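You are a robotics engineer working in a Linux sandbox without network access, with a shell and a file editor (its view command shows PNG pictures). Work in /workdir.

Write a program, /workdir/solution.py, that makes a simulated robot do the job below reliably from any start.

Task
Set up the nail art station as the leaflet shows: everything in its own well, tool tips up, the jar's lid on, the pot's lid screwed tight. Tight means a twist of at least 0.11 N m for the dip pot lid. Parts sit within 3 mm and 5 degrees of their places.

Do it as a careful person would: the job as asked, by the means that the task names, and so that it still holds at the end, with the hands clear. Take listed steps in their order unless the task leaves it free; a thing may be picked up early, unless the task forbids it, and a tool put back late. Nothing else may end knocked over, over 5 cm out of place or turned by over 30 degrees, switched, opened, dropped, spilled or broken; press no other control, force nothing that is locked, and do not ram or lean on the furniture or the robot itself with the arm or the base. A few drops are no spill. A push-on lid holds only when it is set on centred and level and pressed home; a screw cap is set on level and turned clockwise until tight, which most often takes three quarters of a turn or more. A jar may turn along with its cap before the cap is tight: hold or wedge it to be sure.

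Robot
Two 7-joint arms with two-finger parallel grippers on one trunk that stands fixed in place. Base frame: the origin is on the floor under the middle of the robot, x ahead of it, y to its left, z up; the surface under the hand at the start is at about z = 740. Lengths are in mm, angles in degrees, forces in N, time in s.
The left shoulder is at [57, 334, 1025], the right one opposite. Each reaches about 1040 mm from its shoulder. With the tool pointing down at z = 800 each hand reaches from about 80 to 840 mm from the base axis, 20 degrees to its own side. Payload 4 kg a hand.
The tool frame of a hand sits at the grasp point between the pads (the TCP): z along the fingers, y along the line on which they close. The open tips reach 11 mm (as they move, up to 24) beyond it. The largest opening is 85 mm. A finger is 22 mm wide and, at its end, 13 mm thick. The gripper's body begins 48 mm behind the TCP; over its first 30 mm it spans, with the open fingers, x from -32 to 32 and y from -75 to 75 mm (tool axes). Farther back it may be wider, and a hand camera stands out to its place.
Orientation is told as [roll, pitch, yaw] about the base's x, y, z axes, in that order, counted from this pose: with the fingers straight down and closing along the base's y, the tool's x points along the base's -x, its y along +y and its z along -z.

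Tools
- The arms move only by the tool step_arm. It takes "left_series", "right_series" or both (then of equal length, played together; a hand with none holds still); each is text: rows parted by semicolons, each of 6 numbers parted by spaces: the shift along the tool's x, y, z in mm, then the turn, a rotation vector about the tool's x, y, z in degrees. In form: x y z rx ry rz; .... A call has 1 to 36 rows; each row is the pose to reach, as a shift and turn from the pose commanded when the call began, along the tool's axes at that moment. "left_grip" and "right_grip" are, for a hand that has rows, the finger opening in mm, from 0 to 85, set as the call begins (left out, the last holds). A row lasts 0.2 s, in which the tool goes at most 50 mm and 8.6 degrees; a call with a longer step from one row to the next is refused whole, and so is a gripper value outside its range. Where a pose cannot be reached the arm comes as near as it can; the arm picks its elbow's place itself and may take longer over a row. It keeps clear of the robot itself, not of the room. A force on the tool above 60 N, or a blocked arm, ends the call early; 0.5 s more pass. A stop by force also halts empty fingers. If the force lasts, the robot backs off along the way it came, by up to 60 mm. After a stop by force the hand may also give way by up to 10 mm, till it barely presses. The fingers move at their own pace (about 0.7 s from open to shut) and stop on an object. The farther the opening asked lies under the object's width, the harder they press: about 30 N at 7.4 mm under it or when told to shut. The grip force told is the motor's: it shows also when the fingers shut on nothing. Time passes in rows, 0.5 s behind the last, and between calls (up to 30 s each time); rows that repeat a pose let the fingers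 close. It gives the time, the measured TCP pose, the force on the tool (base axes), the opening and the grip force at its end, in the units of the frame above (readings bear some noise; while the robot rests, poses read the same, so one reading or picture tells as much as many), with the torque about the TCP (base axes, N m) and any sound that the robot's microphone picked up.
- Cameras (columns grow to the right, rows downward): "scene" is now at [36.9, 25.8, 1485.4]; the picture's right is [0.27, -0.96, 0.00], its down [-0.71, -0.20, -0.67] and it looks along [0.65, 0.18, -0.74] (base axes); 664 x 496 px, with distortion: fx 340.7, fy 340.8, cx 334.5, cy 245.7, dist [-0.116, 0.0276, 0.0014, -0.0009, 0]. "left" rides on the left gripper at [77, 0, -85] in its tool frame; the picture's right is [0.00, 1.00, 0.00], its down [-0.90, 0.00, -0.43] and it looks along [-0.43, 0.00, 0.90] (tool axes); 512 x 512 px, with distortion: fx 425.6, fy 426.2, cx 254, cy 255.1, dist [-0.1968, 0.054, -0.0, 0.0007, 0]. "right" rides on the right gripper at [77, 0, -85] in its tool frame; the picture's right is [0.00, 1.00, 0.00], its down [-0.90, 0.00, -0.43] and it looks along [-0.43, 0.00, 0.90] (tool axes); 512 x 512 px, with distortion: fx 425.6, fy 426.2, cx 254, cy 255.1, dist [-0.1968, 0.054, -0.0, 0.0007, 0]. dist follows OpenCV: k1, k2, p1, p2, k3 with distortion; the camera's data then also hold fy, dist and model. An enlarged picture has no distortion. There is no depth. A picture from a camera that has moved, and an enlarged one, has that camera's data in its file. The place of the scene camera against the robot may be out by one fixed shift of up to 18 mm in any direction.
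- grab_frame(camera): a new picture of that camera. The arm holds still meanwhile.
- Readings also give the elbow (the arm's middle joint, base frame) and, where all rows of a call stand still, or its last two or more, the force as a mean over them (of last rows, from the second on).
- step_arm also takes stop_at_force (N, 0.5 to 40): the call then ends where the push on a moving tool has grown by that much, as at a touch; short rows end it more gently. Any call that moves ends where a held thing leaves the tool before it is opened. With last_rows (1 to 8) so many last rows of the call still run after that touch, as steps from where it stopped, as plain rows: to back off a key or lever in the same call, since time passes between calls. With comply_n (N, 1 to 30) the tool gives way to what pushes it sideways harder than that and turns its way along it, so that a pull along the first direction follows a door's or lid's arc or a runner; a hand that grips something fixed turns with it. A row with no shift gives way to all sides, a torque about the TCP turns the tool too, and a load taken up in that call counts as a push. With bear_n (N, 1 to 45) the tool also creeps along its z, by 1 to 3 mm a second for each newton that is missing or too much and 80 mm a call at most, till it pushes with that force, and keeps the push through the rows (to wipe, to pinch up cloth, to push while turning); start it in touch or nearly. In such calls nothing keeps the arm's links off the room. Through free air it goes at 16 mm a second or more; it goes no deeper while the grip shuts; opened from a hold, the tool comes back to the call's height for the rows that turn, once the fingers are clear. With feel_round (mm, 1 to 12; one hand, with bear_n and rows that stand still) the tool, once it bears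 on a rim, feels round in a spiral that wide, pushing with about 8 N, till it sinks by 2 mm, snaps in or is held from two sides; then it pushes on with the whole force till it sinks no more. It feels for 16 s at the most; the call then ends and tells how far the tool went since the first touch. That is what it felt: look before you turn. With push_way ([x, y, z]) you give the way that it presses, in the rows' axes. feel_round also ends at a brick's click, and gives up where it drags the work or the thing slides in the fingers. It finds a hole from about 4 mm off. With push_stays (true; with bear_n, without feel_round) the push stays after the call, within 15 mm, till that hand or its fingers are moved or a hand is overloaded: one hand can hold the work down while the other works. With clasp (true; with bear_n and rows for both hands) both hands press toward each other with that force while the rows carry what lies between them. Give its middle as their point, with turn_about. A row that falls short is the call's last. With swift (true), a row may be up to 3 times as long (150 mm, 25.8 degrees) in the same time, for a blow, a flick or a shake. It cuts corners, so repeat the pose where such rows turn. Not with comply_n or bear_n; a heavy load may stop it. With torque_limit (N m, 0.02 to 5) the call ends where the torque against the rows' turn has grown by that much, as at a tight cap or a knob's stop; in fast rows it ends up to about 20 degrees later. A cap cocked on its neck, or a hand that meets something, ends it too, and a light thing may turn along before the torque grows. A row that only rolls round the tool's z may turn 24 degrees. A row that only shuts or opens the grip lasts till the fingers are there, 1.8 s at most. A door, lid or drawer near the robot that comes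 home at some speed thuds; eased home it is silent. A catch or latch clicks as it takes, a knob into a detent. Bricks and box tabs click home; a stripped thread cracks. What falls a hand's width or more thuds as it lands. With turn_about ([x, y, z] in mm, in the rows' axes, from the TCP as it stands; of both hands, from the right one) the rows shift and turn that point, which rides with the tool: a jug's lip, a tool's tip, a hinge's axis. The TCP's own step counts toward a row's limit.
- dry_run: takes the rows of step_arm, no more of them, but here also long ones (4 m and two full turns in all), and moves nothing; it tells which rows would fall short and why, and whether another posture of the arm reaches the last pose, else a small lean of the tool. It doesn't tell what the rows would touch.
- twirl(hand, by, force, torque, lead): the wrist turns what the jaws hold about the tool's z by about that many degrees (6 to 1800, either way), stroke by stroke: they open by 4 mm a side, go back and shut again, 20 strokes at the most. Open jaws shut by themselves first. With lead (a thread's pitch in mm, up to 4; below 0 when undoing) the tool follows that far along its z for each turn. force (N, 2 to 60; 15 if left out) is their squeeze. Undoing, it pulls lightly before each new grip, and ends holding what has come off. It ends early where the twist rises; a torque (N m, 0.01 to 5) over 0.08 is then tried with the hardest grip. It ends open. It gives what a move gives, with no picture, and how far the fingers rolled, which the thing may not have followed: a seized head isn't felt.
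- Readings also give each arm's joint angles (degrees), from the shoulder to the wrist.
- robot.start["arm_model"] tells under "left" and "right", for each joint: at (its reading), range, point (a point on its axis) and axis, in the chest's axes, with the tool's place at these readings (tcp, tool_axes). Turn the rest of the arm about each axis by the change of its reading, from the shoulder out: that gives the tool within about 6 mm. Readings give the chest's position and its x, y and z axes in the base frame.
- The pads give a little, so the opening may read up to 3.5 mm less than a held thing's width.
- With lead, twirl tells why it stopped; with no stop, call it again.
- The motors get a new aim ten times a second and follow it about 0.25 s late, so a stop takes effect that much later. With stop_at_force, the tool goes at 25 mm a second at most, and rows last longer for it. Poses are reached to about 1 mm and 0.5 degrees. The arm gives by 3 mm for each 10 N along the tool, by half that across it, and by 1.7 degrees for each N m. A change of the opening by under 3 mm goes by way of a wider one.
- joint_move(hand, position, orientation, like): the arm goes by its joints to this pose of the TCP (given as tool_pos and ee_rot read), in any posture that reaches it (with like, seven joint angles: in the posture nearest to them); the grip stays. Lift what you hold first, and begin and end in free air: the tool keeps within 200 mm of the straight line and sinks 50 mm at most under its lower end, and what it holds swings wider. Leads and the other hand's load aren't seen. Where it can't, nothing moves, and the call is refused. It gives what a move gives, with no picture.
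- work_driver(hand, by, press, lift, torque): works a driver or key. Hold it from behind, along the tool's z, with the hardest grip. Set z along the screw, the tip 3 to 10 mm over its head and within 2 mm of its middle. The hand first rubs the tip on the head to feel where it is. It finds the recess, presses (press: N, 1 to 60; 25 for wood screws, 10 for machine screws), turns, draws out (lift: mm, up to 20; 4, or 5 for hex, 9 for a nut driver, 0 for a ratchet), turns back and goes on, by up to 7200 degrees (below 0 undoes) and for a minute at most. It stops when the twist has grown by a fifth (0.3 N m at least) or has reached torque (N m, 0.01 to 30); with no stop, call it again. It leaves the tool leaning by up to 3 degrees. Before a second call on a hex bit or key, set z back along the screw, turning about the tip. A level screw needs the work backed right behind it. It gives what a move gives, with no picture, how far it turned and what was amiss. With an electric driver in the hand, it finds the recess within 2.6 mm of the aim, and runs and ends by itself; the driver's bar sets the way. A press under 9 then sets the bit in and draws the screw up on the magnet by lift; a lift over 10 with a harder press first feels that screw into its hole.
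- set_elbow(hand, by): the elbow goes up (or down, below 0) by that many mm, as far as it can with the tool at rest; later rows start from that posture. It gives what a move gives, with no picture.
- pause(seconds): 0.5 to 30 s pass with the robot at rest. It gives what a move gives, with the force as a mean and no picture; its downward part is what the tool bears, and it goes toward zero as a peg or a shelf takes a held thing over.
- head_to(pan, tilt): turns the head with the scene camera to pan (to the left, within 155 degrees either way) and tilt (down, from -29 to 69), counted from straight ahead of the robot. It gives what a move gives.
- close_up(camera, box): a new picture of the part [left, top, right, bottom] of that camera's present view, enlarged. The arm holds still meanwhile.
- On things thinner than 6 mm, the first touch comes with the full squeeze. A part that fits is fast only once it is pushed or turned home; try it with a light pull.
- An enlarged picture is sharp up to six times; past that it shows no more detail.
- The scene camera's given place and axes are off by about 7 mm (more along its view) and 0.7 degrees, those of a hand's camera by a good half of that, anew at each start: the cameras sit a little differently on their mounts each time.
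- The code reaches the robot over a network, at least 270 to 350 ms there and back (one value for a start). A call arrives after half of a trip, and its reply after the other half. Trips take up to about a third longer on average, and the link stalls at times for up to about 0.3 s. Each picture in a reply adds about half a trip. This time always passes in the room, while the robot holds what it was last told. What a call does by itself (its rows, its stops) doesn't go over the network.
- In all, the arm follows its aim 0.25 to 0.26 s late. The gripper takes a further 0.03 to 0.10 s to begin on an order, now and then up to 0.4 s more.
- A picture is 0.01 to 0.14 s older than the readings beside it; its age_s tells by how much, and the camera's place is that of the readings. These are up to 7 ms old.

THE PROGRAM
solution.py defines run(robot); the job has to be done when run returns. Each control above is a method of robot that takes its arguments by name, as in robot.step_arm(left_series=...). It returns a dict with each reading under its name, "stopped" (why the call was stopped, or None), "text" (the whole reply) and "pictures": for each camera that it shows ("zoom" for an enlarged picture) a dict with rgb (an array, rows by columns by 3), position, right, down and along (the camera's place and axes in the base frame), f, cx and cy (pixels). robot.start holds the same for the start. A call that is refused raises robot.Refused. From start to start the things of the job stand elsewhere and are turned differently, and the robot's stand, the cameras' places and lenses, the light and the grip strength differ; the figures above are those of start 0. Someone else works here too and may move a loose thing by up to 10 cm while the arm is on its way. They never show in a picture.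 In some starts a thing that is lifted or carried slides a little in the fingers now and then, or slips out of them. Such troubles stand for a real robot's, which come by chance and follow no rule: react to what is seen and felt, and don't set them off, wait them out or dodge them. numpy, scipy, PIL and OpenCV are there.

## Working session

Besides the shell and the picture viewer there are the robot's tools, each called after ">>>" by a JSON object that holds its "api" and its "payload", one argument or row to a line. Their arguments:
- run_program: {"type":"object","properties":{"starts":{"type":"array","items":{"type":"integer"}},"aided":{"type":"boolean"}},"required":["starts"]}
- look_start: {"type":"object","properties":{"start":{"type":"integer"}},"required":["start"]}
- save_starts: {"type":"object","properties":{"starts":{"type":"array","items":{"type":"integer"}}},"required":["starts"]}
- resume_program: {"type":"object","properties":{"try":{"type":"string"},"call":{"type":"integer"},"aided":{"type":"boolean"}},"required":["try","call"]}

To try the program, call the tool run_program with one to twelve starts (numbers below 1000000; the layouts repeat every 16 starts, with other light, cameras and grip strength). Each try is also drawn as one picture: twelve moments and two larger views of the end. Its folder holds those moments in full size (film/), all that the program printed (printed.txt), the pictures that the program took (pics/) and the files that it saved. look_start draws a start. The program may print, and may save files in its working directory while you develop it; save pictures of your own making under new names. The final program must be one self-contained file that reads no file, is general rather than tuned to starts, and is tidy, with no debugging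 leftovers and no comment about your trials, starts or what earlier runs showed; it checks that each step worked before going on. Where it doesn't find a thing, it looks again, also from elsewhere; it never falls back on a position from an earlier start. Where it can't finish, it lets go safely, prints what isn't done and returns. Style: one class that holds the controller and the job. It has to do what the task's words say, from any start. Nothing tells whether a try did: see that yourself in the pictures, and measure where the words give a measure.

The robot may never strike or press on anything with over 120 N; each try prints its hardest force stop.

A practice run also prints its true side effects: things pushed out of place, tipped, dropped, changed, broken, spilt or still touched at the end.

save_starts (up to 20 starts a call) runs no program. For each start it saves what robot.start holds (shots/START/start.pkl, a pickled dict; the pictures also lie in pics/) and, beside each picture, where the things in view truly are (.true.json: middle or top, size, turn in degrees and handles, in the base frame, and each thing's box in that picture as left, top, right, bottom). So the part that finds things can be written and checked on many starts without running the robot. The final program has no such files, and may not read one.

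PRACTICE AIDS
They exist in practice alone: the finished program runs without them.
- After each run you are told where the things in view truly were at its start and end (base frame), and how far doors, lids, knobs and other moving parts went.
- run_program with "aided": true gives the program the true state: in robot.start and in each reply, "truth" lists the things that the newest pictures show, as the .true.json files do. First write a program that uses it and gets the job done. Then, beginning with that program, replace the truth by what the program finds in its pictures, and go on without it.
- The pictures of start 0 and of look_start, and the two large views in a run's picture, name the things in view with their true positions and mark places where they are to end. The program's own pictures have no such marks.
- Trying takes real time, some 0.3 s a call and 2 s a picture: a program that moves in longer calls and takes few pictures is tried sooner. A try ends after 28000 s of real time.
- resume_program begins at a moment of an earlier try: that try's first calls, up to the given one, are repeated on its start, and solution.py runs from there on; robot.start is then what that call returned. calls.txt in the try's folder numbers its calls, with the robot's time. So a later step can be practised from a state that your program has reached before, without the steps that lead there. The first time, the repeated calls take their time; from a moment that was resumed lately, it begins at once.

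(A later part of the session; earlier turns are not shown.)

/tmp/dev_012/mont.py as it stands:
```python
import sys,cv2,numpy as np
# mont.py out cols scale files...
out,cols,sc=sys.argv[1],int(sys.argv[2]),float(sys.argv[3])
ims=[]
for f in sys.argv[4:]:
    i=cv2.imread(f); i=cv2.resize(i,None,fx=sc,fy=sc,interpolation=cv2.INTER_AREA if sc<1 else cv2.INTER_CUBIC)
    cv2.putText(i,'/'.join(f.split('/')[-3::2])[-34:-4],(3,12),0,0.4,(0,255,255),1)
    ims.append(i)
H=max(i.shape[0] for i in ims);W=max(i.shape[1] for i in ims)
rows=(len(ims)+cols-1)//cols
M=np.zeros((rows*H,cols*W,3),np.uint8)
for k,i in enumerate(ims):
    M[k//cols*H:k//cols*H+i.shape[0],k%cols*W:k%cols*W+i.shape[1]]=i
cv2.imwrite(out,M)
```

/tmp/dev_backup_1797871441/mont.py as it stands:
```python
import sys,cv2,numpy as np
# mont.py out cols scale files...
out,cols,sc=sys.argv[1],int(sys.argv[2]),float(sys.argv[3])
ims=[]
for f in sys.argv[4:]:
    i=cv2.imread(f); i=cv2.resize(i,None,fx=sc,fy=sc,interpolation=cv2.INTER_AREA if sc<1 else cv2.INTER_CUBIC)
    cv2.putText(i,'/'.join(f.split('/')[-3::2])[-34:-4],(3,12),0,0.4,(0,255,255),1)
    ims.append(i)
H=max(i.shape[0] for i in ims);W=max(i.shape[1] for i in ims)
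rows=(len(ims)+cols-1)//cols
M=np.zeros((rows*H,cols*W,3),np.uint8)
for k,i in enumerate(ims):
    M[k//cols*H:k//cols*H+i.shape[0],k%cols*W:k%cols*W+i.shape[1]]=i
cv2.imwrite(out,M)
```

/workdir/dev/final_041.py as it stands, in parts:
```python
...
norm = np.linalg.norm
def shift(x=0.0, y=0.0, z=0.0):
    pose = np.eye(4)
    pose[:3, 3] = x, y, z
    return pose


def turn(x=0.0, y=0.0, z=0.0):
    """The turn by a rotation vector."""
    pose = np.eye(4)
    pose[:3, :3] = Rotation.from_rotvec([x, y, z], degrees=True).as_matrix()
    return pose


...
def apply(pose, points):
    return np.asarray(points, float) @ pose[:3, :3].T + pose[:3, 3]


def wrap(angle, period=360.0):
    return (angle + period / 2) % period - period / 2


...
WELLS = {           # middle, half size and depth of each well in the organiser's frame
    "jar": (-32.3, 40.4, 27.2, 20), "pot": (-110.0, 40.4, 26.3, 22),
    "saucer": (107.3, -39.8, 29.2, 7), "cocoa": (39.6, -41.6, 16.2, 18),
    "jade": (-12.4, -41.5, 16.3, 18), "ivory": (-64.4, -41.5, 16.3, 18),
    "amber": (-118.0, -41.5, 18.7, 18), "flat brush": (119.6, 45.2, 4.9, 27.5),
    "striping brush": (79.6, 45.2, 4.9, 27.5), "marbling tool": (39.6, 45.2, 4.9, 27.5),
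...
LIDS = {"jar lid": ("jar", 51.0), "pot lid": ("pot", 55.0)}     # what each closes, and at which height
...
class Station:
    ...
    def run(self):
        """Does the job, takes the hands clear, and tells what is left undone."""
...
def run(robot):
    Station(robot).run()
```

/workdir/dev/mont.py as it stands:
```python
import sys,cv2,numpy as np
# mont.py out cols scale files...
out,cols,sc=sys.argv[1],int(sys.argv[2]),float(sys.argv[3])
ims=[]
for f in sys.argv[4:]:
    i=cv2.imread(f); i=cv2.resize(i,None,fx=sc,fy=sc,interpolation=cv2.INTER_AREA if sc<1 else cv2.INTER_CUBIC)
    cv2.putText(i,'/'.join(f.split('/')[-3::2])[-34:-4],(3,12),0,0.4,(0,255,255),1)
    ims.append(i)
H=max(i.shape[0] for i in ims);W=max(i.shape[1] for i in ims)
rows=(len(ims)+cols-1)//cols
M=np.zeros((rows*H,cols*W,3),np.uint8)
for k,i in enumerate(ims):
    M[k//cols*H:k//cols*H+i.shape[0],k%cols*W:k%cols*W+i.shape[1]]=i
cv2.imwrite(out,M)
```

```bash
cd /workdir; cmp solution.py dev/final_041.py && echo same; ls runs/041_start107; head -c 900 runs/041_start107/calls.txt; echo; grep -h -i -A1 "twirl" runs/041_start*/calls.txt | cut -c1-260 | head -40; sed -n 1,74p dev/p2_parts.py | grep -n -A14 "^WELLS"
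```

```text
same
calls.txt
film
film.png
pics
printed.txt
solution.py
1 6.2 s step_arm
2 12.5 s step_arm
3 13.8 s head_to
4 14.2 s close_up
5 14.8 s close_up
6 15.5 s close_up
7 23.3 s step_arm
8 23.6 s grab_frame
9 28.0 s step_arm
10 28.3 s grab_frame
11 31.0 s step_arm
12 31.4 s grab_frame
13 34.9 s step_arm
14 35.2 s grab_frame
15 40.4 s step_arm
16 40.7 s grab_frame
17 47.5 s step_arm
18 53.1 s step_arm
19 53.4 s grab_frame
20 57.7 s step_arm
21 58.0 s grab_frame
22 60.8 s step_arm
23 61.1 s grab_frame
24 64.5 s step_arm
25 64.9 s grab_frame
26 68.7 s step_arm
27 69.0 s grab_frame
28 74.1 s step_arm
29 75.5 s head_to
30 75.8 s close_up
31 76.4 s close_up
32 77.0 s close_up
33 110.9 s step_arm
34 112.0 s step_arm
35 112.3 s grab_frame
36 116.2 s step_arm
37 117.9 s step_arm
38 118.2 s grab_frame
39 121.3 s step_arm
40 121.6 s grab_frame
41 123.9 s step_arm
42 129.3 s step_arm
43 129.6 s grab_frame
44 131.7 s step_arm
45 133.8 s step_arm
46 134.8 s step_
114 333.5 s twirl
115 334.6 s step_arm
--
108 314.9 s twirl
109 315.9 s step_arm
--
120 358.9 s twirl
121 359.9 s step_arm
--
118 334.8 s twirl
119 336.3 s step_arm
--
152 414.4 s twirl
153 415.4 s step_arm
--
124 355.4 s twirl
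125 356.4 s step_arm
--
139 383.3 s twirl
140 384.4 s step_arm
--
135 369.2 s twirl
136 370.2 s step_arm
--
153 416.2 s twirl
154 417.3 s step_arm
--
111 324.4 s twirl
112 325.5 s step_arm
--
102 315.4 s twirl
103 316.5 s step_arm
--
117 346.4 s twirl
118 348.0 s step_arm
6:WELLS = {           # middle, half size and depth of each well in the organiser's frame
7-    "jar": (-32.3, 40.4, 27.2, 20), "pot": (-110.0, 40.4, 26.3, 22),
8-    "saucer": (107.3, -39.8, 29.2, 7), "cocoa": (39.6, -41.6, 16.2, 18),
9-    "jade": (-12.4, -41.5, 16.3, 18), "ivory": (-64.4, -41.5, 16.3, 18),
10-    "amber": (-118.0, -41.5, 18.7, 18), "flat brush": (119.6, 45.2, 4.9, 27.5),
11-    "striping brush": (79.6, 45.2, 4.9, 27.5), "marbling tool": (39.6, 45.2, 4.9, 27.5),
12-}
13-ORGANISER = part(
14-    [solid("wood", rectangle(0, 150, 80), rectangle(TOP, 150, 80))],
15-    [rectangle(TOP, size, size, (x, y)) if name in ("pot", "jade", "ivory") else ring(TOP, size, 2, (x, y))
16-     for name, (x, y, size, _) in WELLS.items()], square=True)
17-LEAFLET = part([solid("paper", rectangle(0, 210, 1.5), rectangle(265, 210, 1.5, (0, 135)))], square=True)
18-REST = part([solid(None, rectangle(0, 36, 56), rectangle(18, 36, 56))])
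19-
20-
```

View /workdir/runs/041_start107/film.png

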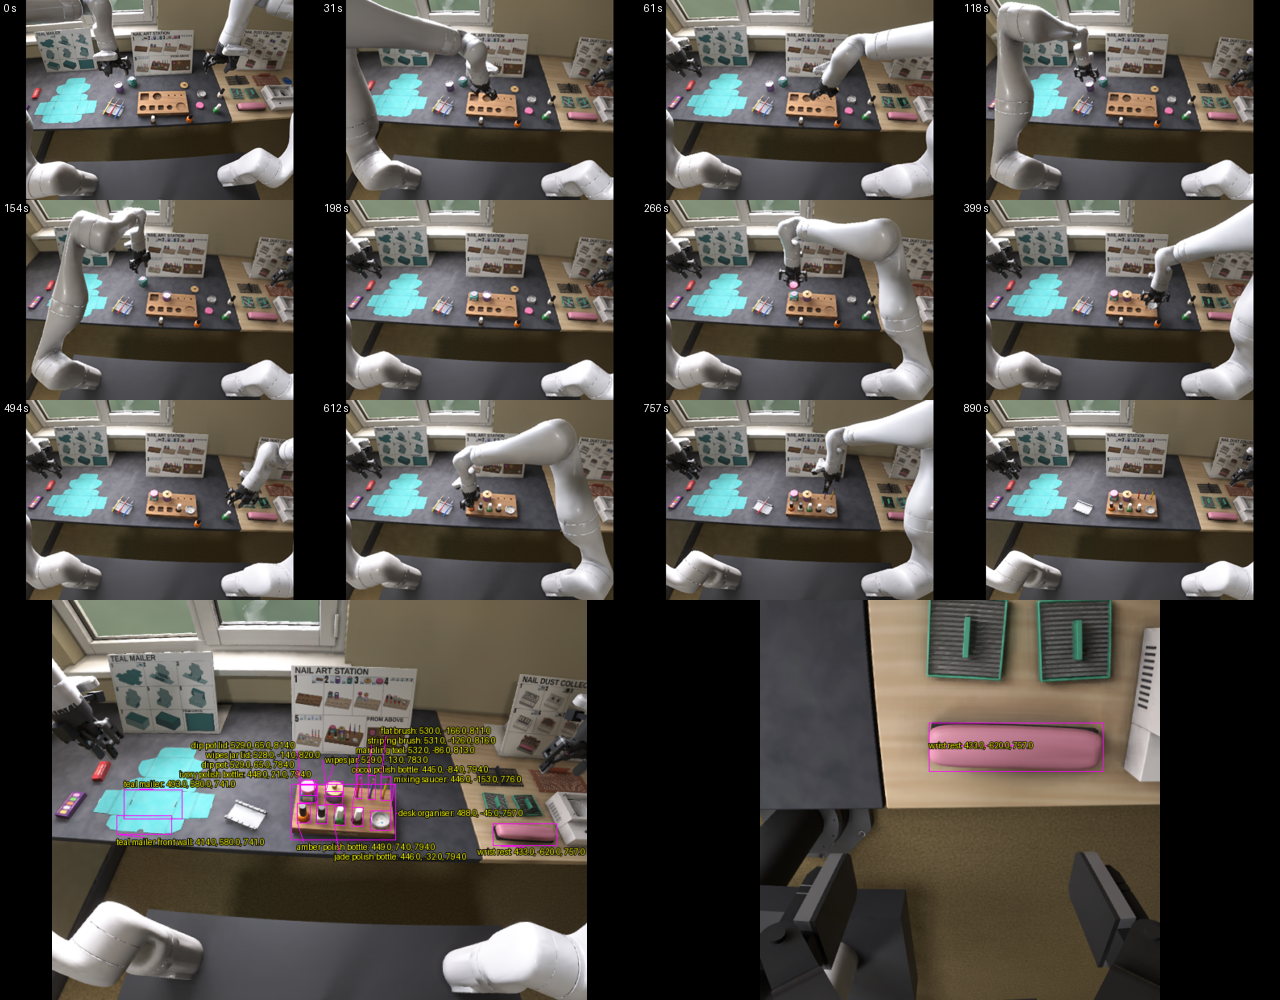

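```bash
cd /workdir/dev; cat > chk.py <<'E'
import sys,numpy as np
exec(open('v.py').read())
order=['amber','ivory','jade','cocoa','saucer','pot','jar','jar lid','marbling tool','striping brush','flat brush','pot lid']
Z=dict(zip(order,[794,794,794,794,776,784,783,820,813,816,811,814]))
per={'ivory':90,'jade':90,'saucer':360,'pot':180,'flat brush':180}
for l in open(sys.argv[1]):
    s,*r=l.split('|'); v=[list(map(float,x.split())) for x in r]; o=shift(v[0][0],v[0][1])@turn(z=v[0][2]); d=[];a=[];dz=[]
    for n,p in zip(order,v[1:]):
        w=WELLS[LIDS[n][0] if n in LIDS else n]
        d.append((round(float(norm(apply(o,[w[0],w[1],0])[:2]-p[:2])),1),n)); dz.append(abs(p[2]-Z[n]))
        if n in per: a.append((abs(wrap(p[3]-v[0][2],per[n])),n))
    print(s,len(d),'worst xy',max(d),'z',max(dz),'turn',max(a))
E
cat > e041.txt <<'E'
120|517 100 0|399 59 794 178|454 58 794 0|505 59 794 -179|557 57 794 122|624 61 776 0|406 141 784 0|484 139 783 144|484 139 820 -19|556 146 813 -15|596 146 816 -15|636 146 811 0|406 141 814 -1
110|598 140 -90|556 257 794 92|557 204 794 -90|557 151 794 -180|556 99 794 -124|559 33 776 -90|638 250 784 90|639 172 783 143|638 173 820 118|643 100 813 -60|643 60 816 -76|643 20 811 -90|638 250 814 -14
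103|439 12 -92|403 131 794 -164|400 79 794 177|398 26 794 178|395 -26 794 38|395 -94 776 -92|483 120 784 -92|481 43 783 105|482 43 820 -113|482 -30 813 -123|481 -70 816 -107|479 -110 811 -93|483 120 814 97
105|427 93 -98|401 216 794 -83|394 163 794 172|387 111 794 83|381 60 794 -56|374 -8 776 -97|481 196 784 83|472 120 783 96|471 120 820 -43|466 48 813 -129|461 7 816 -115|456 -31 811 -98|481 196 814 55
106|501 65 -89|456 182 794 95|458 128 794 -176|459 77 794 -89|461 24 794 -44|464 -44 776 -89|539 176 784 91|540 98 783 -151|540 97 820 -148|547 26 813 -119|548 -14 816 -104|549 -54 811 -89|539 176 814 9
107|488 -45 -91|449 74 794 -144|448 21 794 -92|446 -32 794 -92|445 -84 794 -92|446 -153 776 -92|529 65 784 -91|529 -13 783 128|528 -14 820 157|532 -86 813 -121|531 -126 816 -106|530 -166 811 -91|529 65 814 150
108|522 96 -84|468 208 794 50|474 156 794 -174|479 104 794 96|485 52 794 -143|493 -15 776 -84|550 209 784 96|559 132 783 -46|560 132 820 -114|571 61 813 -85|575 21 816 -99|580 -19 811 -84|550 209 814 -19
109|536 -87 -92|497 32 794 32|496 -21 794 178|495 -73 794 -2|493 -126 794 87|493 -193 776 -92|579 22 784 -93|578 -56 783 58|577 -56 820 80|580 -129 813 -122|578 -168 816 -107|577 -209 811 -92|579 22 814 -71
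111|508 -1 -94|475 120 794 -74|470 66 794 176|466 14 794 -93|465 -38 794 -111|461 -105 776 -94|555 106 784 -94|551 29 783 -100|550 29 820 18|551 -44 813 -124|548 -84 816 -109|545 -123 811 -93|555 106 814 -3
112|557 99 -100|537 223 794 -3|528 170 794 169|518 119 794 -10|509 68 794 58|498 0 776 -101|617 199 784 80|603 123 783 127|602 122 820 -130|594 51 813 -101|587 12 816 -116|579 -27 811 -101|617 199 814 23
113|459 51 -85|407 166 794 -33|411 111 794 -176|417 60 794 -86|421 9 794 125|429 -59 776 -85|488 164 784 -84|496 86 783 159|496 87 820 72|507 15 813 -115|510 -24 816 -100|514 -64 811 -85|488 164 814 -78
114|504 8 -91|464 128 794 -117|463 74 794 -91|463 22 794 -92|462 -30 794 174|463 -98 776 -91|546 118 784 -91|545 40 783 -130|546 39 820 -17|549 -32 813 -121|548 -72 816 -107|548 -112 811 -91|546 118 814 -37
E
python3 chk.py e041.txt
python3 - <<'E'
import glob,subprocess
fs=[]
for d in sorted(glob.glob('/workdir/runs/041_start*')):
    p=sorted(f for f in glob.glob(d+'/pics/*.png') if 'zoom' not in f and 'scene' not in f)
    fs.append(p[-3])
subprocess.run(['python3','mont.py','/tmp/a.png','4','0.8',*fs])
E
```

```text
120 12 worst xy (1.6, 'jar lid') z 0.0 turn (1.0, 'jade')
110 12 worst xy (1.5, 'jade') z 0.0 turn (0.0, 'saucer')
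103 12 worst xy (1.5, 'jar lid') z 0.0 turn (1.0, 'ivory')
105 12 worst xy (1.4, 'saucer') z 0.0 turn (1.0, 'saucer')
106 12 worst xy (1.5, 'amber') z 0.0 turn (3.0, 'ivory')
107 12 worst xy (1.5, 'pot lid') z 0.0 turn (1.0, 'saucer')
108 12 worst xy (1.2, 'jar lid') z 0.0 turn (0.0, 'saucer')
109 12 worst xy (1.7, 'amber') z 0.0 turn (1.0, 'pot')
111 12 worst xy (1.5, 'jade') z 0.0 turn (1.0, 'jade')
112 12 worst xy (1.8, 'jar lid') z 0.0 turn (1.0, 'saucer')
113 12 worst xy (1.7, 'pot lid') z 0.0 turn (1.0, 'pot')
114 12 worst xy (1.4, 'amber') z 0.0 turn (1.0, 'jade')
```

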